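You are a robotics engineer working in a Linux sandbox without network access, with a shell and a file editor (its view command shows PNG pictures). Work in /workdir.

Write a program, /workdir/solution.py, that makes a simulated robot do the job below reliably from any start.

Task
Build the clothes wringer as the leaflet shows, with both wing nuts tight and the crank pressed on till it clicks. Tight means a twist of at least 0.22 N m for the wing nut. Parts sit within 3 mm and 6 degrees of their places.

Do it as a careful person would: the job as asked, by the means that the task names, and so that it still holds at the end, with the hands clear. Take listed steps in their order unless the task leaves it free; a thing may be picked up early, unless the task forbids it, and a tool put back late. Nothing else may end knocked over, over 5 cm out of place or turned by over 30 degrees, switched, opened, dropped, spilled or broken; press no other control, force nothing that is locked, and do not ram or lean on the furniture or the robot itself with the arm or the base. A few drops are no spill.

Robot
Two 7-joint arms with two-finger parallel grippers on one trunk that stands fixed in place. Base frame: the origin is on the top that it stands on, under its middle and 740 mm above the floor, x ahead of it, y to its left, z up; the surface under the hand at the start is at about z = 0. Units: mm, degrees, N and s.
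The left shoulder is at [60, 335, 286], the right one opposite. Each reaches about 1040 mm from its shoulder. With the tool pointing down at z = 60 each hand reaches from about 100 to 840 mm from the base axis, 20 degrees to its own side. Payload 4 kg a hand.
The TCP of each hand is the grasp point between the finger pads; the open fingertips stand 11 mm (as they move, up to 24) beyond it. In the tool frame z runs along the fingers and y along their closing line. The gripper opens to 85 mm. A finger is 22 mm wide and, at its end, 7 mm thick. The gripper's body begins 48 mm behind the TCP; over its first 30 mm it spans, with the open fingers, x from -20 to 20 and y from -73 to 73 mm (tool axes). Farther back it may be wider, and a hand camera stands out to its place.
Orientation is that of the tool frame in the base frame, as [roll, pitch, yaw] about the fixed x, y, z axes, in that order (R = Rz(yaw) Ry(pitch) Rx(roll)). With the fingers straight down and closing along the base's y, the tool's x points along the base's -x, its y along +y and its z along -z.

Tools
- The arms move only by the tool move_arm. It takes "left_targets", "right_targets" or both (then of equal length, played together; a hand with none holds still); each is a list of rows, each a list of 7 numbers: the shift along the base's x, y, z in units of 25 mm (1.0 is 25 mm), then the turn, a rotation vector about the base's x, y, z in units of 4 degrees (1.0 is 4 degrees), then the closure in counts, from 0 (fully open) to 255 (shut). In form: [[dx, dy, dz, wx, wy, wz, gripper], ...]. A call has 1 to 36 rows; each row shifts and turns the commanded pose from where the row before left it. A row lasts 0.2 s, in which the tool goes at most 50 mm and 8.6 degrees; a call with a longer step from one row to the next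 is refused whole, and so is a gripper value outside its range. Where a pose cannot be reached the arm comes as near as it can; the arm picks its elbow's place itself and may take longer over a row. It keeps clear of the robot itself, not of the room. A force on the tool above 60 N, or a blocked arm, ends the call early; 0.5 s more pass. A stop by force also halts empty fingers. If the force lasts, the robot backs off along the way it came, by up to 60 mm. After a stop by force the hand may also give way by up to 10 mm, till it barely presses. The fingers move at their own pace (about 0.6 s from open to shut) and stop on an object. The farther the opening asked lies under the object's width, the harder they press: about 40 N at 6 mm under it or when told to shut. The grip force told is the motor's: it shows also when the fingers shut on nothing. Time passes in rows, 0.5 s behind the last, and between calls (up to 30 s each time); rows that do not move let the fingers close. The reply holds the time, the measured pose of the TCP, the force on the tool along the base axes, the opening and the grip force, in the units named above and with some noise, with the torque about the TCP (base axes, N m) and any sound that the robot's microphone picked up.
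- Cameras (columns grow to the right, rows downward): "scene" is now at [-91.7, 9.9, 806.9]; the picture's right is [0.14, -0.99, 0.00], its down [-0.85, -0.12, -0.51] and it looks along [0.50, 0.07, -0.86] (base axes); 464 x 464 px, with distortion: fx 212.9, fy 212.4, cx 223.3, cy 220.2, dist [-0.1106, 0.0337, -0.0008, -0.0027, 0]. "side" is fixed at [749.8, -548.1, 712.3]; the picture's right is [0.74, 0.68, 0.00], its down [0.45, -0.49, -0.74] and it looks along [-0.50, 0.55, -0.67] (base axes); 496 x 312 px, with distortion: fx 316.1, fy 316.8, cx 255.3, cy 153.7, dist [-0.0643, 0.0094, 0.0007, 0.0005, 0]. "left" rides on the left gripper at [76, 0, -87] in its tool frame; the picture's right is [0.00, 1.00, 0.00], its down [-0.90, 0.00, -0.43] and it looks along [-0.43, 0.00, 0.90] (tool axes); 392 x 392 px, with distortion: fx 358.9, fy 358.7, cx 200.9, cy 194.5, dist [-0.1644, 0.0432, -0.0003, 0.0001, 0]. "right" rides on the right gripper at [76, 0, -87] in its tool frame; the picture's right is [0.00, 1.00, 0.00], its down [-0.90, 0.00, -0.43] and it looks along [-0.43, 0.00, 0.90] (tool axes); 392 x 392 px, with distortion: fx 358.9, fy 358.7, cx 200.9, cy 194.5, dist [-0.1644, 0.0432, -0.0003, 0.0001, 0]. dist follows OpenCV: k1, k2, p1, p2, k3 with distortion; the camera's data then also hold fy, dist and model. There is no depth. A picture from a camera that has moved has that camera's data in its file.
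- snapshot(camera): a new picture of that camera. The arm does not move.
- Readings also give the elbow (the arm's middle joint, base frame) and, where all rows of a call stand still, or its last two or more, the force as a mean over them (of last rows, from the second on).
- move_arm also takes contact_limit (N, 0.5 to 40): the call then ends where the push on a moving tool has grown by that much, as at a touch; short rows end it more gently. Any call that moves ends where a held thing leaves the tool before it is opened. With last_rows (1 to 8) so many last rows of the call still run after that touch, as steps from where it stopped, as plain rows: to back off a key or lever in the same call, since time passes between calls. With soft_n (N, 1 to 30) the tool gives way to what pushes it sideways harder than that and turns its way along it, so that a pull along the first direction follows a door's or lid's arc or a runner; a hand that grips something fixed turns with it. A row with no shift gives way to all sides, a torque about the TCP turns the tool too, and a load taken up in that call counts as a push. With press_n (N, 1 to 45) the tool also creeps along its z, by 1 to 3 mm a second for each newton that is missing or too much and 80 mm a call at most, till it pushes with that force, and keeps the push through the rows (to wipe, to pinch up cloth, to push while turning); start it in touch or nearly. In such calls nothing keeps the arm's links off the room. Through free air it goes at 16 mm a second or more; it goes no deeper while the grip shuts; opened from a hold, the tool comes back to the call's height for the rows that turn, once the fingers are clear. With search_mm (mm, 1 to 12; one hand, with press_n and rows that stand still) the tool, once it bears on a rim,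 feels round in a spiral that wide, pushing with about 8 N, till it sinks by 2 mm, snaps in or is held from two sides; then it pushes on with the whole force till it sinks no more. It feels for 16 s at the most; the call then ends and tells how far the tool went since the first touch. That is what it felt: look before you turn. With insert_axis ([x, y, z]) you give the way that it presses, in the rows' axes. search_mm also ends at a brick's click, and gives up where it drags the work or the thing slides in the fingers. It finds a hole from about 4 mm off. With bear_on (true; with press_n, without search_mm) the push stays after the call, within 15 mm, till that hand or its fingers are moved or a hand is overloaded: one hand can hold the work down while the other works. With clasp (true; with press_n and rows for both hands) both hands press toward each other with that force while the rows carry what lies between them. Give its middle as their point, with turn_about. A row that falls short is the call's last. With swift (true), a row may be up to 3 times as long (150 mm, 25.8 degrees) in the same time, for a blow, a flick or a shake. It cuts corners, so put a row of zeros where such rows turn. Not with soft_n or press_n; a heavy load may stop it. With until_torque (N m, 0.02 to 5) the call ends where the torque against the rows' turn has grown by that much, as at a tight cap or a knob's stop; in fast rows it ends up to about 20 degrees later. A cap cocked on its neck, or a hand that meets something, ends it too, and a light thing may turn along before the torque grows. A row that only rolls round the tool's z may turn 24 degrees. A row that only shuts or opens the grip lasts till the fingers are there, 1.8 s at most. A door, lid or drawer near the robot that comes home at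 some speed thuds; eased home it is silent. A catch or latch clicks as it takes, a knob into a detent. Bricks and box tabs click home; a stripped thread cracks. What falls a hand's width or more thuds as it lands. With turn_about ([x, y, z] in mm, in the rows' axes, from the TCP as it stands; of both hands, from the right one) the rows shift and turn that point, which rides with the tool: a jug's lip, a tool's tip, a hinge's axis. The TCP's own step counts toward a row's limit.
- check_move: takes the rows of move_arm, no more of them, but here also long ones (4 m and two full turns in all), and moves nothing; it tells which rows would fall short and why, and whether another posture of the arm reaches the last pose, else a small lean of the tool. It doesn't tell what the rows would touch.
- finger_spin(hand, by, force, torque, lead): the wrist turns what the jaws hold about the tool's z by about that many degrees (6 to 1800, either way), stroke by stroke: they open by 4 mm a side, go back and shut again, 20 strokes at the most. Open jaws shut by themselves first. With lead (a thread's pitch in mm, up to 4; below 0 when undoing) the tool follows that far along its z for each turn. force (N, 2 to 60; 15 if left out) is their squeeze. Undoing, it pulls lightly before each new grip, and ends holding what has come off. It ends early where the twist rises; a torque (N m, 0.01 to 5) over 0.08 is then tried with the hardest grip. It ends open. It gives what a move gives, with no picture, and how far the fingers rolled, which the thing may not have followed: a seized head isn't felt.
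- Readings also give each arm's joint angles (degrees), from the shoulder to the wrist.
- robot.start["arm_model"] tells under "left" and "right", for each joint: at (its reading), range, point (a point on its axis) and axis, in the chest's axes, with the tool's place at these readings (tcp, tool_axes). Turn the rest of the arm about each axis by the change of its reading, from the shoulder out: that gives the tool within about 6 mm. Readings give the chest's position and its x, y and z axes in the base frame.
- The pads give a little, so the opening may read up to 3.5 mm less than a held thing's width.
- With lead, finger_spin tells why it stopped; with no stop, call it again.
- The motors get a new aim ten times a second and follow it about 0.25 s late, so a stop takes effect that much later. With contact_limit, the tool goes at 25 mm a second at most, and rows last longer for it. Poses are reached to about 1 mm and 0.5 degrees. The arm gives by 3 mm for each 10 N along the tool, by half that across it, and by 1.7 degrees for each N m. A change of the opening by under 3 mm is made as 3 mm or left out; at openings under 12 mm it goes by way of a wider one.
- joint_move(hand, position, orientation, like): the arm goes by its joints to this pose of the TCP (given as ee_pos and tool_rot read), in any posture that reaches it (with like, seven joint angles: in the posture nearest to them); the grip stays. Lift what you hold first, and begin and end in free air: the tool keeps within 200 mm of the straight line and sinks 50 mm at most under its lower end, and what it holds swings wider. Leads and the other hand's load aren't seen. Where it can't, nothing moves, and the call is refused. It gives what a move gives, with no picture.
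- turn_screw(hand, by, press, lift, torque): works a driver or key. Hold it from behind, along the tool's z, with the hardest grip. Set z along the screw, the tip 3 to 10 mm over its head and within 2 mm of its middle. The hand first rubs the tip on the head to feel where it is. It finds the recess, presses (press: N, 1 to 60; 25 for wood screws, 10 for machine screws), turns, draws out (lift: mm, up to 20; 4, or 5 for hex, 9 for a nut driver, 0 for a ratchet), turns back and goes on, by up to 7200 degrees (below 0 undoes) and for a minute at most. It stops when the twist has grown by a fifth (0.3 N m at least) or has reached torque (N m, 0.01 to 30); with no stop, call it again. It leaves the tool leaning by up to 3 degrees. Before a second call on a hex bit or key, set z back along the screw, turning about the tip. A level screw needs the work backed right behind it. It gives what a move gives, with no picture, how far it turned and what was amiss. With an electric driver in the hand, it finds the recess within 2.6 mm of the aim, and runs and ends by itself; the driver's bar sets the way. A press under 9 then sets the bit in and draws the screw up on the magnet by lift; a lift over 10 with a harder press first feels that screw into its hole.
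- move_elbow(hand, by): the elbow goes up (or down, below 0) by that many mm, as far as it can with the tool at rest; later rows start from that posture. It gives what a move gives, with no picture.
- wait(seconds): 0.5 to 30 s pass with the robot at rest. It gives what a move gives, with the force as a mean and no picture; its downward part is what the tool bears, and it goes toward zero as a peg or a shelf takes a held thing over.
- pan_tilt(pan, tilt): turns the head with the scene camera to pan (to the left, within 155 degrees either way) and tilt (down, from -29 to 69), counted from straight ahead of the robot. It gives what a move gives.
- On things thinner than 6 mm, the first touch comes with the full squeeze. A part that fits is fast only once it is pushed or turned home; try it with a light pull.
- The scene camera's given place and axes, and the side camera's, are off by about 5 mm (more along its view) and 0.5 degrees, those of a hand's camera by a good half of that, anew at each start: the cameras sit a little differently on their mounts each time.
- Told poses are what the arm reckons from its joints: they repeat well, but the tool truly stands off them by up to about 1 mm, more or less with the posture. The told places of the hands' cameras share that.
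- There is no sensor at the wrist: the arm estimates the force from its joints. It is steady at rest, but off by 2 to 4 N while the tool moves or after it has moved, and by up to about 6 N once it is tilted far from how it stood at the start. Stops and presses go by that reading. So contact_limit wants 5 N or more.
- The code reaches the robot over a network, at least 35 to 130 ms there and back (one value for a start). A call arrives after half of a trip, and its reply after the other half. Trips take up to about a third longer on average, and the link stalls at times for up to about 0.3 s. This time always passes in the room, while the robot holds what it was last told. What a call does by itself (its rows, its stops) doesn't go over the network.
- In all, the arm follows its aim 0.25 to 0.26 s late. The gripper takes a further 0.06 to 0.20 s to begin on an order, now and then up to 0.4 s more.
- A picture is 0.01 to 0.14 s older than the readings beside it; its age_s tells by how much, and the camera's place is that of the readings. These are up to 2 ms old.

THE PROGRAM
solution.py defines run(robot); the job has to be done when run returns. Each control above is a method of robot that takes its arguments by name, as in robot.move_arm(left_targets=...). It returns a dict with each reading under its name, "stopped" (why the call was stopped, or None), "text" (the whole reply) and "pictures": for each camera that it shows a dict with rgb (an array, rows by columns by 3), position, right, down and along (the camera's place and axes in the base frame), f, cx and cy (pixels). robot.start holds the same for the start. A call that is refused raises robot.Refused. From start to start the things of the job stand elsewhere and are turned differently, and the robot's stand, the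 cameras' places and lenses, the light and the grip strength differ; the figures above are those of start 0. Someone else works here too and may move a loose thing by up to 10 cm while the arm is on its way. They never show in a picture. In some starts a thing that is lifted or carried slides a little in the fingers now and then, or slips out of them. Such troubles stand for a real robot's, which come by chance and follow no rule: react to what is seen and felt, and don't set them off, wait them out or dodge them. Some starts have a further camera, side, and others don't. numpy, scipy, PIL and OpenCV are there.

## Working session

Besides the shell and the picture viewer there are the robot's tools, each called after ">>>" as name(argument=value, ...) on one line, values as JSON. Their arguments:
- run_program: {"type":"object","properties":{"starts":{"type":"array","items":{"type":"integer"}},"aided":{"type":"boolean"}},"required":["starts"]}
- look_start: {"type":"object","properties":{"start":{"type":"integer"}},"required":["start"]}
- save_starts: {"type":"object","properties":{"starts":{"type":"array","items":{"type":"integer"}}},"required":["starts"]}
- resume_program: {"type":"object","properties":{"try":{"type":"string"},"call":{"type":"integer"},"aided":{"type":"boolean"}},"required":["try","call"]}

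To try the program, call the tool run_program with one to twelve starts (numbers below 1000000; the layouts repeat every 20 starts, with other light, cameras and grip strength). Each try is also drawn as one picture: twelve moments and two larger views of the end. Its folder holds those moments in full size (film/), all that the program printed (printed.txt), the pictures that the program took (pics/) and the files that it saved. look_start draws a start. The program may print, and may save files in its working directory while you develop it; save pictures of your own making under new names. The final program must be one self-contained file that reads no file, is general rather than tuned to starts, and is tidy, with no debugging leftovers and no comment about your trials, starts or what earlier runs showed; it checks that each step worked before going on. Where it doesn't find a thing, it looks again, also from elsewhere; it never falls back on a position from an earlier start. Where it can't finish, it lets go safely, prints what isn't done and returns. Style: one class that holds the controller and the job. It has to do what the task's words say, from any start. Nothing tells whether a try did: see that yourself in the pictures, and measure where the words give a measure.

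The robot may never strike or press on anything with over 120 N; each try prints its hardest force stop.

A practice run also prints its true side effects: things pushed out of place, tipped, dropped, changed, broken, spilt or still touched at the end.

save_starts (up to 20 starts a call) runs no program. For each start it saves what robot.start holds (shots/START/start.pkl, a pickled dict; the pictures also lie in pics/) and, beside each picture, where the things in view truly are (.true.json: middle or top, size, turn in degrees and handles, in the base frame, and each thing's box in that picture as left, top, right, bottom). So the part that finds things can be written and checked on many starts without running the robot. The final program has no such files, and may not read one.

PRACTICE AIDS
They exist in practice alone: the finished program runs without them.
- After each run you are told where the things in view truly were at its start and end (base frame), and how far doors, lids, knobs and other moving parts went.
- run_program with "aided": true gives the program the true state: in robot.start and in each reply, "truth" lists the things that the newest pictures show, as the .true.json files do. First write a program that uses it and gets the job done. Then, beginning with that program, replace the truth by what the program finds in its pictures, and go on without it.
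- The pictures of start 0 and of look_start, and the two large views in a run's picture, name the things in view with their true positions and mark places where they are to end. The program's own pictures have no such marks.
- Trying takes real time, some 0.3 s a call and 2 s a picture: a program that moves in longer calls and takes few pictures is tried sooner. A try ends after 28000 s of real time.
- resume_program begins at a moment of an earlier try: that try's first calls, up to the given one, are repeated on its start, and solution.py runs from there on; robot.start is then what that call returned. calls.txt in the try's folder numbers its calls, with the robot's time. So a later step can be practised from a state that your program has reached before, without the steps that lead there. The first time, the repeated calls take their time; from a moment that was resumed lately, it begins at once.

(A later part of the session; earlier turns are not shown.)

```bash
cd /workdir; cat src/2_parts*
```

```text
# ---------------------------------------------------------------- the wringer's parts and the hand

HALF_TURN = turn(Z, 180)
DOWN = np.diag([-1.0, 1.0, -1.0, 1.0])
SIDE = {"left": 1, "right": -1}
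TRAVEL = 290.0
UPRIGHT, STUD_Y, FRAME_TOP, STUD_TOP = 95.0, 18.0, 165.8, 202.0
FLOORS = (3.0, 35.0, 70.0, 110.0, 146.0, 182.0)  # heights at which loose parts are looked for
LEVELS = np.array([0.0, 4.0, 11.5, 16.8, 182.0])  # table, tray, the frame's foot, drip pan, top bar
OUTLINE_POINTS = 233
ASKEW = 3.0  # the cost of putting a part down in a way that leaves it to be turned over


def frame_solids():
    cheek = slab(0, (88.4, 101.6), [(6.85, 11.5), (37.3, 11.5), (27.9, FRAME_TOP), (9.45, FRAME_TOP), (6.85, 160.8)])
    sill = box((88.4, 101.6), (-6.85, 6.85), (11.5, 44))
    stud = lathe(2, [(FRAME_TOP, 3.8), (STUD_TOP, 3.8)], (UPRIGHT, STUD_Y, 0))
    return [box((-122, 122), (-55, 55), (2, 11.5))] + mirrored([cheek, cheek * [1, -1, 1], sill, stud], [-1, -1, 1])


def pan_solids():
    walls = [slab(axis, (-half, half), [(inner, 0), (inner + 0.5, 0), (inner + 2.3, 3.5), (inner + 2.3, 22), (inner, 22)])
             for axis, half, inner in ((0, 70, 27), (1, 24.3, 72.8))]
    return [box((-72.8, 72.8), (-27, 27), (0, 2))] + mirrored(walls, [-1, -1, 1])


def block_solids(half):
    flange = box((8.15, 12.6), (-12.8, 12.8), (-half, half))
    return [box((-8.15, 8.15), (-6, 6), (-half, half))] + mirrored([flange], [-1, 1, 1])


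ROLLER = [lathe(0, [(-79.7, 18.5), (-78.2, 20), (78.2, 20), (79.7, 18.5)], sides=32)]


def shaft(end):
    return lathe(0, [(-110, 5), (end, 5)])


def spring_solids():
    def leaf(a, b, half):
        return slab(1, (-half, half), [a, b, (b[0], b[1] + 3.5), (a[0], a[1] + 3.5)])
    arm = [leaf((18, 13.6), (50.5, 8.4), 13), leaf((50.5, 8.4), (84.8, 0.5), 13), leaf((84.8, 0), (106, 0), 5.6)]
    return [leaf((-18, 13.6), (18, 13.6), 13)] + mirrored(arm, [-1, 1, 1])


def bar_solids():
    hole_rims = lathe(2, [(-0.3, 4.65), (16.3, 4.65)], (UPRIGHT, STUD_Y, 0), 16)
    return [box((-110, 110), (-29, 29), (0, 16))] + mirrored([hole_rims], [-1, -1, 1])


def nut_solids():
    wing = slab(1, (-1.8, 1.8), [(7.2, 2.6), (11.5, 2.6), (19.5, 12.2), (19.9, 21.1), (12.9, 22.7), (7.2, 12)])
    bore_rim = lathe(2, [(11, 4.3), (12.3, 4.3)], sides=12)
    return [lathe(2, [(0, 9), (12, 9)]), bore_rim] + mirrored([wing], [-1, 1, 1])


def crank_solids():
    handle = lathe(0, [(24.5, 6.8), (32.4, 10.1), (63, 12.3), (69.5, 7.75)], (0, 0, -47.3))
    return [lathe(0, [(0, 11.7), (24.5, 11.7)]), box((16.4, 24.5), (-6.5, 6.5), (-53.7, -9)), handle]


def tip_reach(opening):
    """How far the fingertips stand beyond the TCP."""
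    return np.sqrt(57.15 ** 2 - (opening / 2 - 5.2) ** 2) - 32.4


def pad_solids(opening):
    tip = tip_reach(opening)
    outline = [(-10.9, tip - 37.3), (10.9, tip - 37.3), (10.9, tip - 3.3), (8.1, tip), (-8.1, tip), (-10.9, tip - 3.3)]
    return mirrored([slab(1, (opening / 2, opening / 2 + 6.6), outline)], [1, -1, 1])


def finger_solids(opening):
    tip, inner = tip_reach(opening), opening / 2
    links = np.vstack([box((-13.5, 13.5), (inner, inner + 14), [tip - 37]),
                       box((-20, 20), (inner, max(inner + 31, 62)), [-48])])
    return mirrored([box((-11, 11), (inner, inner + 7.5), (tip - 37, tip)), links], [1, -1, 1])


@cache
def hand_shape(opening):
    return make_shape(finger_solids(opening) + [
        box((-20, 20), (-73, 73), (-78, -48)), lathe(2, [(-90, 38), (-170, 46), (-350, 50)], sides=12),
        box((-53, -30), (-25, 25), (-118, -78)), box((66, 102), (-25, 25), (-115, -80)),
        box((0, 84), (-45, 45), (-160, -110))], 6)


@cache
def finger_shape(opening):
    """The fingers with a margin, as they hide things from the hand's camera."""
    return make_shape([solid + np.sign(solid - solid.mean(0)) * [1, 0.5, 1] for solid in finger_solids(opening)], 50)


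def gap(a, pose_a, b, pose_b):
    """About how far apart two shapes are, up to 30; negative where they overlap."""
    between = inv(pose_a) @ pose_b
    nearest = 30.0
    for shape, points in ((a, apply(between, b.point)), (b, apply(inv(between), a.point))):
        points = points[np.all((points > shape.corners.min(0) - 30) & (points < shape.corners.max(0) + 30), axis=1)]
        if len(points):
            nearest = min(nearest, -depth_in(shape.planes, points).max())
    return nearest


def grounded(shape, pose):
    """The pose raised or lowered till the shape touches the level z = 0."""
    return shift(z=-apply(pose, shape.corners)[:, 2].min()) @ pose


def make_rest(shape, body, up):
    """A way to lie on a level top, with points on and around the body for matching its outline."""
    pose = grounded(shape, turn(Rotation.align_vectors([Z], [up])[0].as_rotvec(degrees=True)))
    corners = apply(pose, np.vstack(body))
    low, high = corners.min(0), corners.max(0)
    margin = 4 + 0.04 * norm(high - low)
    lattice = np.arange(OUTLINE_POINTS)[:, None] * [1, 144, 0] / OUTLINE_POINTS % 1
    spots = (low - margin + lattice * (high - low + 2 * margin)) * [1, 1, 0]
    columns = spots[:, None] + np.arange(high[2], 0, -1.0)[:, None] * Z
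    filled = depth_in(shape.planes[:len(body)], apply(inv(pose), columns)) > -0.3
    points, on = columns[np.arange(OUTLINE_POINTS), filled.argmax(1)], filled.any(1)
    points[~on, 2] = np.median(points[on, 2])
    return SimpleNamespace(pose=pose, points=points, on=on, radius=norm((high - low)[:2]) / 2,
                           middle=points[on].mean(0))


def make_part(body, colours, ups=(Z,), trim=(), **edges):
    """A shape with the tints of its body (see tint), points inside the body, and the directions that can point up
    when it lies loose, the usual one first."""
    part = make_shape([*body, *trim], **edges)
    part.colours = np.array(colours)
    part.rests = [make_rest(part, body, up) for up in ups]
    part.radius = part.rests[0].radius
    points = np.random.default_rng(0).uniform(np.vstack(body).min(0), np.vstack(body).max(0), (4000, 3))
    part.core = points[depth_in(part.planes[:len(body)], points) > 0.4][:200]
    return part


WOOD = np.array([(0.0, 0.0, 0.1), (0.05, -0.08, -0.4)])
PAPER = [(-0.14, 0.2, 0.25), (-0.14, 0.2, -0.2)]
GLARE = (-0.23, 0.29, 0.8)
GREEN = [(-0.42, 0.12, -0.25), (-0.27, 0.08, -0.5)]
BRASS = [(0.08, -0.47, -0.1), (0.0, -0.35, 0.45), (-0.17, -0.12, 0.75), (-0.21, 0.22, 0.8)]
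PARTS = {
    "frame": make_part(frame_solids(), GREEN),
    "drip pan": make_part(pan_solids(), [(-0.18, 0.25, 0.0), (-0.18, 0.27, 0.55), GLARE], (Z, -Z, Y), rounded=Z),
    "bearing block": make_part(block_solids(11), BRASS, (Z, X, Y), spacing=1.5),
    "crank roller": make_part(ROLLER, [(-0.14, 0.13, 0.5), GLARE], trim=[shaft(146), lathe(0, [(122.3, 9), (126.3, 9)])]),
    "top roller": make_part(ROLLER, [(0.42, 0.07, -0.3), (0.25, 0.1, 0.0)], trim=[shaft(110)]),
    "pressure block": make_part(block_solids(14), [(0.11, 0.07, -0.6), (0.05, 0.15, -0.25)], (Z, X, Y), spacing=1.5),
    "leaf spring": make_part(spring_solids(), [(-0.25, 0.38, -0.45), (-0.22, 0.33, 0.1)], (Z, -Z, Y)),
    "top bar": make_part(bar_solids(), [(0.16, -0.13, -0.05), (0.1, 0.03, 0.25), (-0.05, 0.16, 0.4), GLARE], (Z, -Z, Y)),
    "wing nut": make_part(nut_solids(), BRASS, (Z, (0.32, 0.95, 0), (-0.32, 0.95, 0), (0, 0.85, -0.53)), spacing=1.5),
    "crank": make_part(crank_solids()[:2], GREEN, [(0.09, side, 0.055) for side in (1, -1)], crank_solids()[2:],
                       spacing=1.5),
}
FRAME, NUT, CRANK = PARTS["frame"], PARTS["wing nut"], PARTS["crank"]
STUD = make_shape([lathe(2, [(0, 3.8), (20, 3.8)])], 1.0)
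SPIGOT = make_shape([lathe(0, [(122.3, 9), (126.3, 9)]), lathe(0, [(126.3, 5), (146, 5)])], 1.0)
LEAFLET = make_shape([slab(1, (-215, 215), [(-5, 0), (192, 0), (134, 268)])], 10)
ROBOT = [(make_shape([box((-30, 45), (-30, 30), (0, 800))], 10), shift()),
         *[(make_shape([lathe(2, [(0, 48), (300, 48)], sides=12)], 10), shift(60, y)) for y in (335, -335)],
         (make_shape([box((-300, 900), (-900, 900), (-100, 0))], 200), shift())]


# ---------------------------------------------------------------- the steps of the leaflet

def make_holds(width, yaws, depth, offsets=(0,), leans=(10, 20, 0, -10, -20), squeeze=8, lying=shift(), cost=0.0):
    """Tool poses in a part's own frame, with the fingertips at a depth and at an offset toward the camera.
    A positive lean makes the camera look more steeply down. The first offset and lean are the best."""
    return [SimpleNamespace(
        tool=lying @ turn(Z, yaw) @ shift(-offset, 0, depth) @ DOWN @ turn(Y, lean) @ shift(z=-tip_reach(width)),
        width=width, squeeze=squeeze, cost=cost + abs(offset - offsets[0]) / 150 + abs(lean - leans[0]) / 100)
        for yaw, offset, lean in product(yaws, offsets, leans)]


def make_pinches(width, at, across=Y, offsets=(0,), squeeze=8, cost=0.0):
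    """Holds from all round, with the fingertips at a point and closing along a direction."""
    lying = shift(*at) @ turn(Rotation.align_vectors([across], [Y])[0].as_rotvec(degrees=True))
    return [hold for lean in range(-180, 180, 15)
            for hold in make_holds(width, ENDS, 0, offsets, [lean], squeeze, lying, cost)]


def block_pinches(half):
    return [hold for width, across in ((26, X), (26, Y), (2 * half, Z)) for hold in make_pinches(width, (0, 0, 0), across)]


def make_lies(name, rolls=(), pitches=(), upright=1):
    """Poses in which a part can be let go on a level top, each with a cost: upright, tilted so little that it
    settles upright, or, as the last choice, in another way that it can rest."""
    part = PARTS[name]
    tilts = [turn(axis, sign * angle) for axis, angles in ((X, rolls), (Y, pitches)) for angle in angles for sign in (1, -1)]
    return ([(0.0 if i < upright else ASKEW, rest.pose) for i, rest in enumerate(part.rests)]
            + [(1.3 - tilt[2, 2], grounded(part, tilt)) for tilt in tilts])


def make_step(name, seat, holds, catch, turns=(shift(), HALF_TURN), lifts=(0,), axis=Z, guide=None,
              ways=(shift(),), play=(1.5, 1.5, 1.5, 1, 1, 1), proof=(0.5, 0.3)):
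    """A part and its seat in the frame. It goes in along the axis with one of the turns, and the fit gets close at
    the distance catch. lifts are heights from which it may slide home by itself; guide is a (shape, place in the
    frame) to aim by. Once in, it is looked for at each of the ways from its seat, give or take the play;
    proof is the least share of its edges and of its colour that has to show."""
    return SimpleNamespace(name=name, part=PARTS[name], seat=seat, holds=holds, catch=catch, turns=turns,
                           lifts=lifts, axis=axis, guide=guide, ways=ways, play=play, proof=proof)


ENDS, SIDES = (0, 180), (90, 270)
AXLE = shift(z=72.4)
LENGTHWISE = (5, 1.5, 1.5, 1, 1, 1)
NUT_SEAT, NUT_THREAD, NUT_FORK = 182.0, 8.0, 22.0
ROLLER_HOLDS = make_holds(40, ENDS, -9, (20, 12, 4, -4, -12, -20, -28))
NUT_HOLDS = make_holds(40, SIDES, 5, leans=(0, 10, -10, 20, -20))
HUB_HOLD = make_holds(24, [180], -3, [-5], [-34])[0]
CRANK_HOLDS = [hold for side in (90, -90)
               for hold in make_holds(24, [180], -3, [-5], (-34, -30, -38), lying=turn(X, side))]
ROLLED_HOLDS = [hold for roll, depth in product(range(-45, 46, 15), (-9, -3))
                for hold in make_holds(40, ENDS, depth, (0, 20, -20, 40, -40), (0, 20, -20), lying=turn(X, roll))]
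FACE_HOLDS = [hold for depth, aside, lean in ((3.5, 0, 0), (5.3, 5.5, 18), (5.3, -5.5, -18)) for up in (90, -90)
              for hold in make_holds(12, ENDS, depth, [aside], [lean], lying=shift(z=6) @ turn(X, up))]
HANDLING = {  # for a part that lies awkwardly: the holds to take it by, and the ways to put it down
    "drip pan": (make_pinches(58, (0, 0, 11), Y, (0, 30, -30, 58, -58), 3)
                 + [hold for y in (16, -16) for hold in make_pinches(22, (0, y, 11), Z, (0, 40, -40), 3)],
                 make_lies("drip pan", (25, 45, 60), (25, 45, 60))),
    "bearing block": (block_pinches(11), make_lies("bearing block", [20], [20]) + [(0.0, shift(z=11) @ turn(X, 180))]),
    "crank roller": (ROLLED_HOLDS, make_lies("crank roller", (15, 30, 45))),
    "top roller": (ROLLED_HOLDS, make_lies("top roller", (15, 30, 45))),
    "pressure block": (block_pinches(14), make_lies("pressure block", [20], [20]) + [(0.0, shift(z=14) @ turn(X, 180))]),
    "leaf spring": ([hold for z in (5, 12.5) for hold in make_pinches(26, (0, 0, z), Y, (0, 30, -30, 60, -60))]
                    + make_pinches(4, (0, 0, 15.3), Z), make_lies("leaf spring", (20, 40), (25, 45, 60))),
    "top bar": (make_pinches(58, (0, 0, 8), Y, (0, 40, -40, 90, -90))
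                + [hold for y in (12, -12) for hold in make_pinches(16, (0, y, 8), Z, (0, 40, -40))],
                make_lies("top bar", (25, 45, 60), (25, 45, 60))),
    "wing nut": (FACE_HOLDS + make_pinches(18, (0, 0, 5), cost=1) + make_pinches(40, (0, 0, 12), X, cost=2),
                 make_lies("wing nut", [37])),
    "crank": ([hold for roll in range(-60, 61, 30) for hold in make_pinches(24, (12, 0, 0), turn(X, roll)[:3, 2])]
              + make_pinches(22, (45, 0, -47.3), Z), make_lies("crank", upright=2)),
}
STEPS = [
    make_step("drip pan", shift(z=15), make_holds(58, ENDS, 10, range(12, -33, -4), squeeze=3), 5, play=LENGTHWISE),
    *[make_step("bearing block", shift(x, 0, 56), make_holds(26, SIDES, 2, (0, 4, -4)), 121, lifts=range(24, 90, 4))
      for x in (UPRIGHT, -UPRIGHT)],
    make_step("crank roller", AXLE, ROLLER_HOLDS, 17, [shift()], play=LENGTHWISE),
    make_step("top roller", shift(z=112.3), ROLLER_HOLDS, 59, play=LENGTHWISE),
    *[make_step("pressure block", shift(x, 0, 131.5), make_holds(26, SIDES, 5, (0, 4, -4)), 49)
      for x in (UPRIGHT, -UPRIGHT)],
    make_step("leaf spring", shift(z=145.5), make_holds(26, ENDS, 5, (10, 0, -10)), 21, play=LENGTHWISE),
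    make_step("top bar", shift(z=166), make_holds(58, ENDS, 5, (15, 5), (20, 10, 0, -10)), 36),
    *[make_step("wing nut", shift(*stud, NUT_SEAT + NUT_THREAD), NUT_HOLDS, 12, [turn(Z, a) for a in range(0, 360, 20)],
                guide=(STUD, shift(*stud, NUT_SEAT)), play=(0.5, 0.5, 2, 0.3, 0.3, 8),
                ways=[shift(z=z) @ turn(Z, a) for z in (-1, -6) for a in range(0, 180, 20)])
      for stud in ((UPRIGHT, STUD_Y), (-UPRIGHT, -STUD_Y))],
    make_step("crank", AXLE @ shift(126.3), CRANK_HOLDS, 20,
              [turn(X, side + roll) for roll in (0, 15, -15, 30, -30) for side in (90, -90)], axis=X,
              guide=(SPIGOT, AXLE), play=(1.5, 1.5, 0.3, 6, 6, 0.5), proof=(0.56, 0.05),
              ways=[turn(X, a) for a in range(-128, 129, 8)]),
]
POKES = [(0, 0), (1, 0), (-1, 0), (0, 1), (0, -1), (2, 0), (-2, 0), (1.2, 1.2), (-1.2, -1.2), (1.2, -1.2),
         (-1.2, 1.2), (0, 2), (0, -2), (3, 0), (-3, 0)]


@cache
def firm_holds(name):
    """Those of a part's HANDLING holds in which both pads bear on it and the rest of the hand is clear of it."""
    def firm(hold):
        x, y, z = apply(inv(hold.tool), PARTS[name].point).T
        between = y[(abs(x) < 10) & (abs(z - tip_reach(hold.width) + 18) < 15)]
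        return (len(between) and min(between.max(), -between.min()) > hold.width / 2 - 2.5
                and gap(hand_shape(hold.width + 11), hold.tool, PARTS[name], shift()) > 2.5)

    return list(filter(firm, HANDLING[name][0]))


def rough_holds(thing):
    """Holds from any direction on a part that is hemmed in; it turns between the pads as they shut."""
    part, holds = thing.part, []
    points, core = apply(thing.pose, part.point), apply(thing.pose, part.core)
    spots = [core[abs(part.core[:, 0] - x) < 20].mean(0) for x in ((0, 35, -35, 65, -65) if part.radius > 60 else [0])]
    for spot, yaw, lean, roll in product(spots, range(0, 360, 20), (0, 30, -30), (0, 15, -15)):
        tip = shift(*spot - 3 * Z) @ turn(Z, yaw) @ DOWN @ turn(Y, lean) @ turn(X, roll)
        x, y, _ = apply(inv(tip), points).T
        y = y[abs(x) < 12]
        width = round(np.ptp(y))
        if width < 73:
            tool = tip @ shift(0, y.min() + width / 2, -tip_reach(0.75 * width))
            lowest = apply(tool, box((-9, 9), (-width / 2 - 7, width / 2 + 7), [tip_reach(0.75 * width)]))[:, 2].min()
            tool = shift(z=max(points[:, 2].min() + 1.5 - lowest, 0)) @ tool
            x, _, z = apply(inv(tool), core).T
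            share = np.mean(z[abs(x) < 12] < tip_reach(width))
            if share > 0.25:
                holds.append(SimpleNamespace(tool=inv(thing.pose) @ tool, width=width, squeeze=width,
                                             cost=1 - share + width / 40 + norm(spot - thing.middle) / 60))
    return holds


# ---------------------------------------------------------------- the arms' reach

def lean_of(pose):
    """Rotation vector that leans a tool from pointing straight down to this pose."""
    axis = np.cross(-Z, pose[:3, 2])
    return axis / max(norm(axis), 1e-9) * np.degrees(np.arctan2(norm(axis), -pose[2, 2]))


def yaw_of(pose):
    return heading((turn(-lean_of(pose)) @ pose @ DOWN)[:3, 0])


def tool_at(point, yaw, lean=(0, 0, 0)):
    return shift(*point) @ turn(lean) @ turn(Z, yaw) @ DOWN


def overhead(point, yaw):
    """The tool pose at which the hand's camera is at the point and looks straight down."""
    return tool_at(point, yaw) @ turn(Y, 25) @ shift(-76, 0, 87)


def wrist_from_shoulder(hand, pose):
    return apply(pose, [0, 0, -310]) - [60, 332 * SIDE[hand], 286]


def easy_yaw(hand, pose):
    """The yaw at which the last joint is near the middle of its range."""
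    return heading(wrist_from_shoulder(hand, pose)) + 175 * SIDE[hand]


def strain(hand, pose):
    """How awkward a pose is for the arm: about 1 where a joint reaches its end or the arm nears the robot."""
    wrist = wrist_from_shoulder(hand, pose)
    span = norm(wrist)
    if not 250 < span < 705:
        return 10.0
    out = np.r_[wrist[:2], 0] / norm(wrist[:2])
    pitch = np.arcsin(wrist[2] / span) - np.arccos((span ** 2 + 314 ** 2 - 421 ** 2) / (2 * span * 314))
    bend = np.degrees(np.arccos((np.cos(pitch) * out + np.sin(pitch) * Z) @ pose[:3, 2]))
    roll = abs(wrap(yaw_of(pose) - easy_yaw(hand, pose)))
    shoulder = np.array([60, 332 * SIDE[hand]])
    to_mast = norm(shoulder + np.clip(-shoulder @ out[:2], 0, norm(wrist[:2])) * out[:2])
    to_body = max(min(to_mast, norm(wrist[:2] + [0, 2 * shoulder[1]]) - 35), 75)
    return (roll / 200) ** 6 + (bend / 115) ** 16 + (235 / span) ** 10 + (span / 720) ** 12 + (95 / to_body) ** 10


def effort(hand, pose):
    """How awkward it is to come down to a pose, and to work at its lean."""
    if pose[2, 2] > -0.3:
        return 10.0
    raised = shift(z=max(TRAVEL - pose[2, 3], 0)) @ pose
    return strain(hand, pose) + 0.15 * min(strain(hand, raised), 3) + 0.6 * (1 + pose[2, 2])


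def backed(tool, distance):
    """The tool moved up, as far as that slides its pads along what is between them."""
    way = Z - tool[2, 1] * tool[:3, 1]
    return shift(*distance * way / norm(way)) @ tool
```

```bash
cd /workdir; cat src/1_geo* src/0_dev.py; cat mk.sh ex.sh dg.sh lg.sh dev/ed.py
```

```text
"""Builds the clothes wringer with two arms and their hand cameras."""
from contextlib import suppress
from functools import cache
from itertools import product, takewhile
from types import SimpleNamespace

import cv2
import numpy as np
from scipy.spatial import ConvexHull
from scipy.spatial.transform import Rotation

X, Y, Z = np.eye(3)


# ---------------------------------------------------------------- poses (4 x 4, mm and degrees)

def shift(x=0.0, y=0.0, z=0.0):
    pose = np.eye(4)
    pose[:3, 3] = x, y, z
    return pose


def turn(axis, angle=1.0):
    pose = np.eye(4)
    pose[:3, :3] = Rotation.from_rotvec(np.multiply(axis, angle), degrees=True).as_matrix()
    return pose


def nudge(six):
    """Pose from a shift and a rotation vector."""
    return shift(*six[:3]) @ turn(six[3:])


def about(pose, six):
    """The pose shifted and turned about its own origin, along the base's axes."""
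    return shift(*(pose[:3, 3] + six[:3])) @ turn(six[3:]) @ shift(*-pose[:3, 3]) @ pose


def six_of(pose):
    return np.r_[pose[:3, 3], Rotation.from_matrix(pose[:3, :3]).as_rotvec(degrees=True)]


def inv(pose):
    return np.linalg.inv(pose)


def apply(pose, points):
    return np.asarray(points, float) @ pose[:3, :3].T + pose[:3, 3]


def norm(v):
    return np.linalg.norm(v, axis=-1)


def heading(v):
    return np.degrees(np.arctan2(v[1], v[0]))


def level(pose):
    """The pose with its z axis upright."""
    return shift(*pose[:3, 3]) @ turn(Z, heading(pose[:3, 0]))


def wrap(angle, period=360.0):
    return (angle + period / 2) % period - period / 2


# ---------------------------------------------------------------- shapes made of convex solids

def box(x, y, z):
    return np.array([(a, b, c) for a in x for b in y for c in z], float)


def lathe(axis, profile, at=(0, 0, 0), sides=24):
    """Round solid about a coordinate axis; the profile lists (place on the axis, radius)."""
    angle = np.arange(sides) * 2 * np.pi / sides
    rings = [np.c_[np.full(sides, s), r * np.cos(angle), r * np.sin(angle)] for s, r in profile]
    return np.roll(np.vstack(rings), axis, axis=1) + at


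def slab(axis, span, outline):
    """A convex outline in the other two coordinates, drawn out along a coordinate axis."""
    return np.array([np.insert(np.array(p, float), axis, s) for s in span for p in outline])


def mirrored(solids, *signs):
    return list(solids) + [s * sign for sign in signs for s in solids]


def depth_in(planes, points):
    """How far the points lie inside the deepest solid (negative outside)."""
    return np.max([-(points @ p[:, :3].T + p[:, 3]).max(-1) for p in planes], axis=0)


def make_shape(solids, spacing=2.5, rounded=(0, 0, 0)):
    """Bounding planes of the solids and sample points on their edges, save those along the direction rounded."""
    planes, samples = [], []
    for corners in solids:
        hull = ConvexHull(corners)
        normal = hull.equations[:, :3]
        planes.append(np.unique(hull.equations.round(5), axis=0))
        for i, neighbours in enumerate(hull.neighbors):
            for k, j in enumerate(neighbours):
                if j > i and normal[i] @ normal[j] < 0.9999:
                    a, b = corners[np.delete(hull.simplices[i], k)]
                    count = max(1, round(norm(b - a) / spacing))
                    for t in (np.arange(count) + 0.5) / count:
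                        samples.append(np.r_[a + t * (b - a), (b - a) / norm(b - a), normal[i], normal[j]])
    point, tangent, face_a, face_b = np.split(np.array(samples), 4, axis=1)
    sharp = (face_a * face_b).sum(1) < 0.85
    angle = (np.arange(12) + 0.5)[:, None, None] * np.pi / 6
    ring = point + 0.2 * (np.cos(angle) * face_a + np.sin(angle) * np.cross(tangent, face_a))
    filled = (depth_in(planes, ring) > 0).sum(0)
    keep = (filled < 12) & ~(sharp & (filled == 6)) & (abs(tangent @ rounded) < 0.9)
    return SimpleNamespace(planes=planes, point=point[keep], tangent=tangent[keep], face_a=face_a[keep],
                           face_b=face_b[keep], sharp=sharp[keep], corners=np.vstack(solids))
import pickle as _pk, time as _t, os as _os
np.set_printoptions(precision=2, suppress=True, linewidth=200)
def log(*a):
    with open('log.txt', 'a') as f: f.write(' '.join(' '.join(map(str,a)).split()).replace('[ ','[')+'\n')
class Spy:
    """numbers the calls, logs them and keeps the truth"""
    def __init__(s, r, n=0):
        s.r = r; s.start = r.start; s.Refused = r.Refused; s.n = n; s.truth = r.start.get('truth'); s.t0=_t.time(); s.quiet=False; s.seen={}; s.fuse=None
    def __getattr__(s, name):
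        def f(**k):
            s.n += 1
            if name == 'move_arm' and s.fuse is not None and _W.load and 'contact_limit' not in k:
                rows = k[_W.hand + '_targets']
                if s.fuse < len(rows):
                    del rows[s.fuse + 4:]
                    for r in rows[s.fuse:]: r[6] = max(r[6] - 50, 0)
                    rows.append([0] * 6 + [rows[-1][6]]); del rows[36:]; s.fuse = None; s.seen = {}; log('INJECTED DROP')
                else: s.fuse -= len(rows)
            try: o = getattr(s.r, name)(**k)
            except s.Refused as e: s.n -= 1; log('REFUSED', name, e); raise
            if name == 'snapshot':
                s.truth = o.get('truth'); s.pic = o['pictures'][k['camera']]
                for t in s.truth or []: s.seen[t['name'], tuple(np.round(np.array(t['centre'])/15))] = t
                log(f'#{s.n} snap', k['camera'])
            elif name == 'check_move': log(f'#{s.n} check', o['text'])
            else:
                h = k.get('hand') or ('left' if 'left_targets' in k else 'right')
                opt = {a: b for a, b in k.items() if 'targets' not in a and a != 'hand' and name != 'joint_move'}
                extra = [l for l in o['text'].split('\n') if l and not l.startswith(('time','left_','right_','chest','head','left joints','right joints','stopped')) and name!='move_elbow']
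                log(f"#{s.n} t{o['time']:.0f}/{_t.time()-s.t0:.0f} {name if name!='move_arm' else len(k[h+'_targets'])} {h[0]}", opt or '', np.array(o[h+'_ee_pos']), np.array(o[h+'_tool_rot']), 'F', np.array(o.get(h+'_mean force', o[h+'_contact_force'])), 'T', np.array(o[h+'_torque']), 'o', o[h+'_opening'], o[h+'_grip_force'], 'j', np.round(o[h+'_joint angles']).astype(int), (o['stopped'] or '')[:110], extra or '')
            return o
        return f
def overlay(view, items, tag, others=(), scale=2):
    im = cv2.resize(view.rgb.clip(0, 255).astype(np.uint8), None, fx=scale, fy=scale, interpolation=cv2.INTER_CUBIC)
    for i, (shape, pose) in enumerate(items):
        for q in seen_edges(view, shape, pose, items[:i] + items[i+1:] + list(others))[1]:
            cv2.circle(im, tuple(int(round(x)) for x in (q + 0.5) * scale - 0.5), 1, (0, 255, 255) if i else (255, 0, 255), -1)
    cv2.imwrite(tag + '.jpg', im[::-1, ::-1, ::-1])
    _pk.dump(dict(rgb=view.rgb.astype(np.uint8), tool=view.tool, camera=view.camera, focal=view.focal, centre=view.centre, dist=view.dist, poses=[p for _, p in items],
                  opening=_W.reading('opening'), table=_W.table[_W.hand], truth=_W.robot.truth, frame=_W.frames.get(_W.hand), nbuilt=len(_W.built), hand=_W.hand), open(tag + '.pkl', 'wb'))
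def overlays(views, name, pose, tag, near):
    tag = f'o{_W.robot.n:03d}_{tag}'; ims = []
    for view in views:
        im = cv2.resize(view.rgb.clip(0, 255).astype(np.uint8), None, fx=1.5, fy=1.5, interpolation=cv2.INTER_CUBIC)
        for q in seen_edges(view, PARTS[name], pose, _W.assembly())[1]: im[tuple(np.round((q[::-1] + 0.5) * 1.5 - 0.5).astype(int))] = (255, 0, 255)
        ims.append(im[::-1, ::-1, ::-1])
    cv2.imwrite(tag + '.jpg', np.hstack(ims))
    _pk.dump(dict(views=[dict(rgb=v.rgb.astype(np.uint8), tool=v.tool, camera=v.camera, focal=v.focal, centre=v.centre, dist=v.dist, opening=_W.reading('opening'), table=_W.table[_W.hand], poses=[]) for v in views],
                  name=name, pose=pose, near=near, truth=_W.robot.truth, frame=_W.frames[_W.hand], nbuilt=len(_W.built), fixtures=[p for _, p in _W.fixtures[len(ROBOT):]]), open(tag + '.mv', 'wb'))
def keep(w, tag):
    d = {k: v for k, v in vars(w).items() if k not in ('robot', 'state', 'todo', 'built', 'loose', 'fixtures', 'latest')}
    d['done'] = len(w.built); d['leaflet'] = [p for _, p in w.fixtures[len(ROBOT):]]
    d['latest'] = {h: SimpleNamespace(rgb=np.zeros(v.rgb.shape, np.uint8), focal=v.focal, centre=v.centre, dist=v.dist) for h, v in w.latest.items()}
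    d['loose'] = [(t.name, t.pose, t.odd) for t in w.loose]
    _pk.dump(d, open(f'state_{w.robot.n}.pkl', 'wb')); log('==== KEEP', tag, w.robot.n)
def restore(w, path):
    d = _pk.load(open(path, 'rb')); n = d.pop('done')
    w.todo = STEPS[n:]; w.built = [(s.part, s.seat) for s in STEPS[:n]]; w.fixtures = ROBOT + [(LEAFLET, p) for p in d.pop('leaflet')]
    w.loose = [make_thing(*t) for t in d.pop('loose')]
    w.clicked = False; vars(w).update(d); w.robot.n = int(path.split('_')[-1][:-4])
def truly(w, name, pose):
    ts = [t for t in (w.robot.truth or []) if t['name'].replace('wringer ', '') in ([name] if name else PARTS) and (name or 'frame' not in t['name'])]
    if not ts: return ''
    t = min(ts, key=lambda t: norm((true_pose(t) - pose)[:3, 3]))
    return f"TRUE {t['centre']} y{t['yaw']} t{t['tilt']} d{pose[:3, :3].T @ (true_pose(t) - pose)[:3, 3]}"
def dev_run(robot):
    global _W
    import traceback
    robot = Spy(robot)
    if RESUME:
        w = _W = Wringer.__new__(Wringer); w.robot = robot; restore(w, RESUME)
        w.state = robot.r.wait(seconds=0.5); robot.n += 1
    else: w = _W = Wringer(robot)
    try: w.build()
    except Exception: log(traceback.format_exc()); print(traceback.format_exc())
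    log('END', w.state['time'])
def true_pose(t):
    n = t['name']; P = shift(*t['centre']) @ turn(Z, t['yaw'])
    if n == 'wringer frame': return P @ shift(z=-101)
    if n == 'drip pan': return P @ shift(z=-11)
    if 'block' in n: return P
    if n == 'crank roller': return P @ turn(Z, 90) @ shift(x=-18)
    if n == 'top roller': return P @ turn(Z, 90)
    if n == 'leaf spring': return P @ shift(z=-9)
    if n == 'top bar': return P @ shift(z=-8)
    if n == 'wing nut': return P @ turn(X, t['tilt']) @ shift(z=-11.5)
    if n == 'wringer crank': return P @ turn(Z, -90) @ turn(X, 90) @ shift(-35, 0, 24)
    return P
#!/bin/bash
# dev build: mk.sh [resume state file]
cd /workdir/src; (cat 1_geo.py; if [ -n "$1" ]; then echo "RESUME='$1'"; else echo "RESUME=None"; fi; cat 0_dev.py 2_parts.py 3_vis.py 4_ctl.py) > ../solution.py; cd ..; python3 -c "import solution"
#!/bin/bash
# experiment build: ex.sh state.pkl expN.py
cd /workdir; ./mk.sh "$1"; cat src/$2 >> solution.py; python3 -c "import solution"
#!/bin/bash
# digest of a log: no plain calls
grep -v '^#' runs/$1/log.txt | sed 's/np.float64//g; s/array//g; s/\(\.[0-9][0-9]\)[0-9]*/\1/g' | cut -c1-${2:-230}
#!/bin/bash
# compact log
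sed 's/np.float64//g; s/array//g; s/\(\.[0-9][0-9]\)[0-9]*/\1/g; s/ j \[[^]]*\]//; s/(right hand)//; s/(left hand)//' runs/$1/log.txt | grep -v snap | cut -c1-${2:-170}
P='/workdir/src/2_parts.py'; V='/workdir/src/3_vis.py'; C='/workdir/src/4_ctl.py'; G='/workdir/src/1_geo.py'
def sub(f,a,b):
    s=open(f).read(); assert s.count(a)==1,(a,s.count(a)); open(f,'w').write(s.replace(a,b))
def between(f,a,b,new):
    s=open(f).read(); assert s.count(a)==1,(a,s.count(a)); i=s.index(a); j=s.index(b,i+1); open(f,'w').write(s[:i]+new+s[j:])
```

```bash
cd /workdir; cat src/3_vis*
```

```text
# ---------------------------------------------------------------- pictures and fitting shapes to them

MERIT = np.array([1.0, 0.6, 0.0])  # the weights of edges and of colour


def camera_of(picture):
    camera = np.eye(4)
    camera[:3] = np.c_[picture["right"], picture["down"], picture["along"], picture["position"]]
    return camera


def make_view(picture, tool, mount, opening, table):
    """A hand camera's picture, with the poses of the tool and the camera; table is the table's tint."""
    rgb = picture["rgb"].astype(np.float32)
    tone = cv2.GaussianBlur(rgb / 255, (0, 0), 0.7)
    view = SimpleNamespace(
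        rgb=rgb, tool=tool, camera=tool @ mount, blockers=[(finger_shape(round(opening)), tool)],
        tint=tint(255 * tone) - table, likenesses={}, fingers=np.zeros(rgb.shape[:2], np.float32),
        slopes=[cv2.Scharr(tone, cv2.CV_32F, *order, scale=1 / 32) for order in ((1, 0), (0, 1))],
        level=cv2.GaussianBlur(norm(tone), (0, 0), 3) + 0.25 * np.median(norm(tone)),
        focal=np.array([picture["f"], picture.get("fy", picture["f"])]),
        centre=np.array([picture["cx"], picture["cy"]]), dist=np.array(picture.get("dist", np.zeros(5)), float))
    for solid in finger_solids(opening):
        pixels = project(view, apply(tool, solid[:, None] * 0.5 + solid * 0.5).reshape(-1, 3))
        cv2.fillConvexPoly(view.fingers, cv2.convexHull(pixels.astype(np.int32)), 1.0)
    return view


def project(view, points, camera=None):
    """Pixels of base-frame points; points outside the field of view land far outside the picture."""
    local = apply(inv(view.camera if camera is None else camera), points)
    flat = local[..., :2] / np.maximum(local[..., 2:], 1.0)
    x, y = flat[..., 0], flat[..., 1]
    k1, k2, p1, p2, k3 = view.dist
    r2 = np.minimum(x * x + y * y, 1.2)
    bent = flat * (1 + r2 * (k1 + r2 * (k2 + r2 * k3)))[..., None]
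    bent += np.stack([2 * p1 * x * y + p2 * (r2 + 2 * x * x), p1 * (r2 + 2 * y * y) + 2 * p2 * x * y], -1)
    return np.clip(bent * view.focal + view.centre, -3000, 3000)


def at_height(view, pixels, z):
    """Where the rays of these pixels meet the level z."""
    matrix = np.array([[view.focal[0], 0, view.centre[0]], [0, view.focal[1], view.centre[1]], [0, 0, 1]])
    flat = cv2.undistortPoints(np.array(pixels, float).reshape(-1, 1, 2), matrix, view.dist)[:, 0]
    rays = np.c_[flat, np.ones(len(flat))] @ view.camera[:3, :3].T
    return view.camera[:3, 3] + rays * (z - view.camera[2, 3]) / np.minimum(rays[:, 2:], -0.05)


def in_picture(view, pixels, margin=3):
    return np.all((pixels > margin) & (pixels < np.array(view.rgb.shape[1::-1]) - 1 - margin), axis=-1)


def sample(image, pixels):
    pixels = pixels.astype(np.float32)
    return cv2.remap(image, pixels[..., 0], pixels[..., 1], cv2.INTER_LINEAR, borderMode=cv2.BORDER_REPLICATE)


def hidden(shape, pose, points, eye):
    """Which of the base-frame points the shape hides from the eye."""
    back = inv(pose)
    points, eye = apply(back, points), apply(back, eye)
    result = np.zeros(len(points), bool)
    for planes in shape.planes:
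        near = points @ planes[:, :3].T + planes[:, 3] + 0.15
        rise = planes[:, :3] @ eye + planes[:, 3] + 0.15 - near
        cross = -near / np.where(np.abs(rise) < 1e-9, 1e-9, rise)
        result |= np.where(rise < 0, cross, 0).max(1).clip(0) < np.where(rise >= 0, cross, 1).min(1).clip(None, 1)
    return result


def in_sight(view, points, others):
    """Which of the points are in the picture and hidden neither by the fingers nor by the other things."""
    seen = in_picture(view, project(view, points))
    for shape, pose in [*view.blockers, *others]:
        seen[seen] = ~hidden(shape, pose, points[seen], view.camera[:3, 3])
    return seen


def seen_edges(view, shape, pose, others=()):
    """Edge points of the shape that the view shows: own-frame points, their pixels and normals in the picture."""
    sight = apply(inv(pose), view.camera[:3, 3]) - shape.point
    front_a, front_b = (sight * shape.face_a).sum(1) > 0, (sight * shape.face_b).sum(1) > 0
    index = np.flatnonzero((front_a != front_b) | (front_a & shape.sharp))
    index = index[in_sight(view, apply(pose, shape.point[index]), [(shape, pose), *others])]
    points = shape.point[index]
    pixels = project(view, apply(pose, points))
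    along = project(view, apply(pose, points + shape.tangent[index])) - pixels
    keep = norm(along) > 0.25 * view.focal[0] / norm(sight[index])
    return points[keep], pixels[keep], (along[:, ::-1] * [1, -1] / norm(along)[:, None].clip(1e-6))[keep]


def edge_strength(view, pixels, normals):
    """Colour change across the given normals, less the change along the edge."""
    right, down = (sample(slope, pixels) for slope in view.slopes)
    nx, ny = normals[..., :1], normals[..., 1:]
    return (norm(right * nx + down * ny) - 0.7 * norm(down * nx - right * ny)).clip(0)


def nearest_edges(view, pixels, normals, reach):
    """Distance along each normal to the picture's best edge within reach, and a weight for it."""
    steps = np.arange(-reach - 1, reach + 1.01, 0.5)
    strength = edge_strength(view, pixels[:, None] + steps[:, None] * normals[:, None], normals[:, None])
    strength /= sample(view.level, pixels[:, None])
    before, middle, after = strength[:, :-2], strength[:, 1:-1], strength[:, 2:]
    merit = np.where((middle >= before) & (middle > after), middle / (middle + 0.02), 0)
    best = (merit * np.exp(-0.5 * (steps[1:-1] / (0.8 * reach)) ** 2)).argmax(1)
    before, middle, after, merit = (a[np.arange(len(best)), best] for a in (before, middle, after, merit))
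    fraction = 0.5 * (before - after) / np.minimum(before - 2 * middle + after, -1e-6)
    return steps[1:-1][best] + 0.5 * fraction.clip(-1, 1), merit ** 2


def fit(scene, slack, start=None, reaches=(8, 6, 4, 3, 2, 2)):
    """Finds the numbers for which scene(numbers), a list of (view, camera pose, shape, pose, other things),
    lies on the pictures' edges. slack is how far each number may be from zero."""
    slack = np.array(slack, float)
    numbers = np.zeros(len(slack)) if start is None else np.array(start, float)
    for reach in reaches:
        marks = []
        for view, camera, shape, pose, others in scene(numbers):
            view.camera = camera
            points, pixels, normals = seen_edges(view, shape, pose, others)
            offset, weight = nearest_edges(view, pixels, normals, reach) if len(points) else (np.zeros(0),) * 2
            marks.append((points, pixels + offset[:, None] * normals, normals, weight))

        def misses(values):
            return np.concatenate([((project(view, apply(pose, points), camera) - found) * normals).sum(1)
                                   for (view, camera, _, pose, _), (points, found, normals, _)
                                   in zip(scene(values), marks)])

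        weight = np.concatenate([mark[3] for mark in marks])
        miss = misses(numbers)
        slope = np.stack([(misses(numbers + 0.01 * unit) - miss) / 0.01 for unit in np.eye(len(slack))], 1)
        step = np.zeros(len(slack))
        for _ in range(5):
            trust = 0.25 * weight / (1 + ((miss + slope @ step) / (0.3 * reach)) ** 2)
            step = -np.linalg.solve(slope.T @ (slope * trust[:, None]) + np.diag(slack ** -2.0),
                                    slope.T @ (miss * trust) + numbers / slack ** 2)
        numbers = numbers + step
    return numbers


def edge_hits(view, shape, pose, others):
    """For each of the shape's visible edge points, whether it lies on an edge of the picture."""
    _, pixels, normals = seen_edges(view, shape, pose, others)
    offset, weight = nearest_edges(view, pixels, normals, 2) if len(pixels) else (np.zeros(0),) * 2
    return (np.abs(offset) < 1.2) & (weight > 0.15)


def agreement(view, shape, pose, others=()):
    """Share of the shape's visible edges that the picture shows."""
    hits = edge_hits(view, shape, pose, others)
    return hits.sum() / max(len(hits), 16)


def tint(rgb):
    """Logarithms of red over green, of blue over green and of green."""
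    red, green, blue = np.moveaxis(np.log(rgb + 4), -1, 0)
    return np.stack([red - green, blue - green, green], -1)


def likeness(view, colours):
    """For each pixel, how surely it has one of these tints, which are counted from the table's."""
    def near(anchors):
        return np.max([np.exp(-0.5 * (((view.tint - a) / (0.06, 0.08, 0.35)) ** 2).sum(-1)) for a in anchors], axis=0)

    if id(colours) not in view.likenesses:
        wanted = near(colours)
        view.likenesses[id(colours)] = (wanted / (wanted + near(WOOD) + 0.03) * (view.fingers < 0.5)).astype(np.float32)
    return view.likenesses[id(colours)]


def evidence(views, part, pose, others):
    """The shares of the part's visible edges and of its colour that the pictures show at this pose, and the number
    of these edge points."""
    core = apply(pose, part.core)
    hits = np.concatenate([edge_hits(view, part, pose, others) for view in views])
    tints = np.concatenate([sample(likeness(view, part.colours), project(view, core[None]))[0, in_sight(view, core, others)]
                            for view in views])
    return np.array([hits.sum() / max(len(hits), 30), tints.sum() / max(len(tints), 20), max(len(hits), 30)])


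def outline_match(view, like, rest, points):
    """How well the likeness fills the outline and stays out of its surroundings; points are rows of rest.points."""
    pixels = project(view, points)
    seen = in_picture(view, pixels) & (sample(view.fingers, pixels) < 0.5)
    value = sample(like, pixels) * seen
    on, off = rest.on, ~rest.on
    return (value[:, on].sum(1) / np.maximum(seen[:, on].sum(1), 0.8 * on.sum())
            - 0.7 * value[:, off].sum(1) / np.maximum(seen[:, off].sum(1), 1))


def refine(views, shape, pose, slack, others=(), reaches=(8, 6, 4, 3, 2, 2)):
    """The pose near the given one that fits the pictures best."""
    return about(pose, fit(lambda n: [(v, v.camera, shape, about(pose, n), others) for v in views], slack, reaches=reaches))


def best_pose(views, part, starts, slack, others, twins=()):
    """The pose near any of the starts that the pictures bear out best. Given several pictures, the best poses are
    also shaken out of any false fit, and tried with the twins, turns that leave the outline much the same."""
    def polished(start):
        pose = start @ nudge(fit(lambda n: [(v, v.camera, part, start @ nudge(n), others) for v in views], slack))
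        edges, colour, count = evidence(views, part, pose, others)
        return (edges - 0.5) * count / usual + MERIT[1] * colour, pose

    usual = evidence(views, part, starts[0], others)[2]
    rng, ranking = np.random.default_rng(0), [polished(start) for start in starts]
    for _ in range(3 if len(views) > 1 else 0):
        ranking = sorted(ranking, key=lambda entry: -entry[0])[:4]
        ranking += [polished(pose @ change) for _, pose in ranking
                    for change in [*twins, *map(nudge, rng.normal(0, slack, (4, 6)))]]
    return max(ranking, key=lambda entry: entry[0])[1]


def make_thing(name, pose, odd=False):
    """A loose part; odd means that it leans on something or can roll."""
    part = PARTS[name]
    return SimpleNamespace(name=name, part=part, pose=pose, odd=odd, middle=apply(pose, part.core.mean(0)),
                           rest=max(part.rests, key=lambda rest: rest.pose[2, :3] @ pose[2, :3]))


def tilt_slack(thing):
    return 120 / thing.part.radius if thing.odd or thing.part is CRANK else 0.2


def settled(thing):
    """The thing's pose without any tilt that the way it rests does not allow."""
    if thing.odd:
        return thing.pose
    yaw = heading((thing.pose @ inv(thing.rest.pose))[:3, 0])
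    return shift(*thing.pose[:3, 3]) @ turn(Z, yaw) @ shift(*-thing.rest.pose[:3, 3]) @ thing.rest.pose


def relocate(views, thing, others, moves=((0, 0, 0),), sink=1.0):
    """Renews a loose thing's pose, trying it at each of the moves; gives how well the last picture agrees.
    A small thing's height shows poorly, so it is drawn toward the nearest floor."""
    tilt = tilt_slack(thing)
    poses = [refine(views, thing.part, shift(*move) @ settled(thing), [3, 3, sink, tilt, tilt, 4], others) for move in moves]
    thing.pose = max(poses, key=lambda pose: sum(agreement(view, thing.part, pose, others) for view in views))
    if len(views) > 1 and thing.part.radius < 30:
        errors = LEVELS - apply(thing.pose, thing.part.corners)[:, 2].min()
        weights, sight = np.exp(-errors ** 2 / 2), (views[-1].camera - thing.pose)[:3, 3]
        thing.pose = shift(*sight / sight[2] * 0.8 * (errors @ weights) / (weights.sum() + 0.02)) @ thing.pose
    return agreement(views[-1], thing.part, thing.pose, others)


def guesses(view, like, rest, pixel, floor):
    """The poses near a pixel at which the outline matches best: for each fitting turn one, or a row of three."""
    centre = at_height(view, [pixel], floor + rest.middle[2])[0]
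    steps = np.linspace(-1, 1, 5 if rest.radius < 60 else 9) * (2 + 0.15 * rest.radius)
    shifts = np.array([centre + (a, b, 0) for a in steps for b in steps])
    yaws = np.linspace(0, 360, int(24 + 0.4 * rest.radius) // 2 * 2, endpoint=False)
    turned = [turn(Z, yaw) @ shift(*-rest.middle) for yaw in yaws]
    points = np.array([apply(t, rest.points) for t in turned])[:, None] + shifts[:, None]
    match = outline_match(view, like, rest, points.reshape(-1, OUTLINE_POINTS, 3)).reshape(len(yaws), -1)
    best = match.max(1)
    peaks = np.flatnonzero((best >= np.roll(best, 1)) & (best > np.roll(best, -1)))
    return [(best[i], shift(*shifts[match[i].argmax()]) @ turned[i] @ rest.pose @ shift(along), rest)
            for i in peaks[np.argsort(-best[peaks])][:5] for along in ((0,) if rest.radius < 60 else (0, -8, 8))]


def search(view, name, others, floor, near=None):
    """Sightings of a part that lies loose at about this height, anywhere or near a point; the others are known."""
    part = PARTS[name]
    like = likeness(view, part.colours)
    size = 0.55 * part.radius * view.focal[0] / max(view.camera[2, 3] - floor, 100)
    mass = cv2.GaussianBlur(cv2.resize(like, None, fx=0.5, fy=0.5, interpolation=cv2.INTER_AREA), (0, 0), size / 2)
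    rows, columns = np.nonzero((mass == cv2.dilate(mass, np.ones((9, 9)))) & (mass > 0.05))
    pixels = 2 * np.c_[columns, rows][np.argsort(-mass[rows, columns])] + 0.5
    if len(pixels):
        points = at_height(view, pixels, floor + 17)
        close = near is None or norm((points - near)[:, :2]) < 35 + 0.4 * part.radius
        pixels = pixels[in_sight(view, points, others) & close]
    sightings = []
    for pixel in pixels[:10]:
        options = [guess for rest in part.rests for guess in guesses(view, like, rest, pixel, floor)]
        for match, pose, rest in options:
            if match > max(0.2, *(0.6 * option[0] for option in options)):
                thing = make_thing(name, refine([view], part, pose, [4, 4, 1, 0.3, 0.3, 8], reaches=(6, 4, 3, 2, 2)))
                points = apply(thing.pose @ inv(rest.pose), rest.points)
                match = agreement(view, part, thing.pose, others) + 0.6 * outline_match(view, like, rest, points[None])[0]
                shown = in_sight(view, points[rest.on], others).mean()
                thing.score = match * min(shown + 0.15, 1) + 0.1 * (len(part.rests) > 1 and rest is part.rests[0])
                sightings.append(thing)
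    return sorted(sightings, key=lambda sighting: -sighting.score)


def triangulated(views, eye, thing):
    """A sighting moved along the line from the eye, and a long one pitched, till its outline fits all the views."""
    sight = (eye - thing.middle) / norm(eye - thing.middle)
    pitches = (0, 6, -6, 14, -14, 24, -24, 36, -36) if thing.part.radius > 60 else (0,)
    poses = [shift(*thing.middle + distance * sight) @ turn(level(thing.pose)[:3, 1], pitch) @ shift(*-thing.middle) @ thing.pose
             for pitch in pitches for distance in range(-24, 25, 3)]
    points = np.array([apply(pose @ inv(thing.rest.pose), thing.rest.points) for pose in poses])
    return poses[np.argmax(sum(outline_match(view, likeness(view, thing.part.colours), thing.rest, points) for view in views))]


def righted(name, pose):
    """Of the poses at which the part looks the same, the most upright."""
    twins = range(0, 360, 1) if "roller" in name else (0, 180) if "block" in name else (0,)
    return max((pose @ turn(X, roll) for roll in twins), key=lambda twin: twin[2, 2])


def locate(views, name, others, floors, near):
    """The loose part near a point, however it lies, from pictures taken from several sides; None if it is not there."""
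    part, starts = PARTS[name], []
    for view, floor in product(views, floors):
        for thing in search(view, name, others, floor, near)[:8]:
            starts += [thing.pose, triangulated(views, view.camera[:3, 3], thing)]
    starts = sorted(starts, key=lambda pose: -evidence(views, part, pose, others) @ MERIT)[:30]
    if not starts:
        return None
    tilt, flip = 3 + 200 / part.radius, shift(z=np.ptp(part.corners[:, 2]) + 2 * part.corners[:, 2].min()) @ turn(X, 180)
    pose = best_pose(views, part, starts, [2 + part.radius / 40, 2, 2, tilt, tilt / 1.5, tilt / 1.5], others, [flip])
    thing = make_thing(name, righted(name, pose))
    thing.shown = evidence(views, part, pose, others)  #DEV
    askew = norm(apply(settled(thing), part.corners) - apply(thing.pose, part.corners)).max()
    thing.odd = askew > 1.8 or part is NUT and thing.rest is not part.rests[0]
    return thing if evidence(views, part, pose, others) @ MERIT > 0.8 else None


def find_leaflet(views):
    """The leaflet's stand as a list of one obstacle: a wide pale face whose foot is turned to the robot."""
    grid = np.stack(np.meshgrid(np.arange(100, 700, 4.0), np.arange(-700, 700, 4.0), 0, indexing="ij"), -1)[:, :, 0]
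    pale = np.full(grid.shape[:2], np.nan, np.float32)
    for view in views:
        pixels = project(view, grid)
        seen = in_picture(view, pixels) & (sample(view.fingers, pixels) < 0.5)
        pale[seen] = np.fmax(pale, sample(likeness(view, PAPER), pixels))[seen]
    band = cv2.blur(np.nan_to_num(pale, nan=0.4), (105, 5))
    rise = band[5:] - 0.7 * band[:-5]
    row, column = np.unravel_index(rise.argmax(), rise.shape)
    return [(LEAFLET, shift(*grid[row + 2, column]))] if rise.max() > 0.5 else []


def in_hand(view, part, held, others=()):
    """The part's pose in the tool's frame, near the given one: it can sink and tip between the pads, and the
    crank's hub can also roll there."""
    if part is CRANK:
        poses = [refine([view], part, view.tool @ held @ turn(X, roll), [1.5, 1.5, 1.5, 6, 6, 6], others)
                 for roll in (0, 11, -11, 22, -22)]
        return inv(view.tool) @ max(poses, key=lambda pose: agreement(view, part, pose, others))
    axes = shift(z=15) @ turn(Y, np.degrees(np.arctan2(-view.tool[2, 0], -view.tool[2, 2])))

    def moved(six):
        return axes @ nudge(six) @ inv(axes) @ held
    return moved(fit(lambda six: [(view, view.camera, part, view.tool @ moved(six), others)], [0.8, 0.3, 3, 0.3, 2, 0.4],
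                     reaches=(12, 10, 8, 6, 4, 3, 2, 2)))
```

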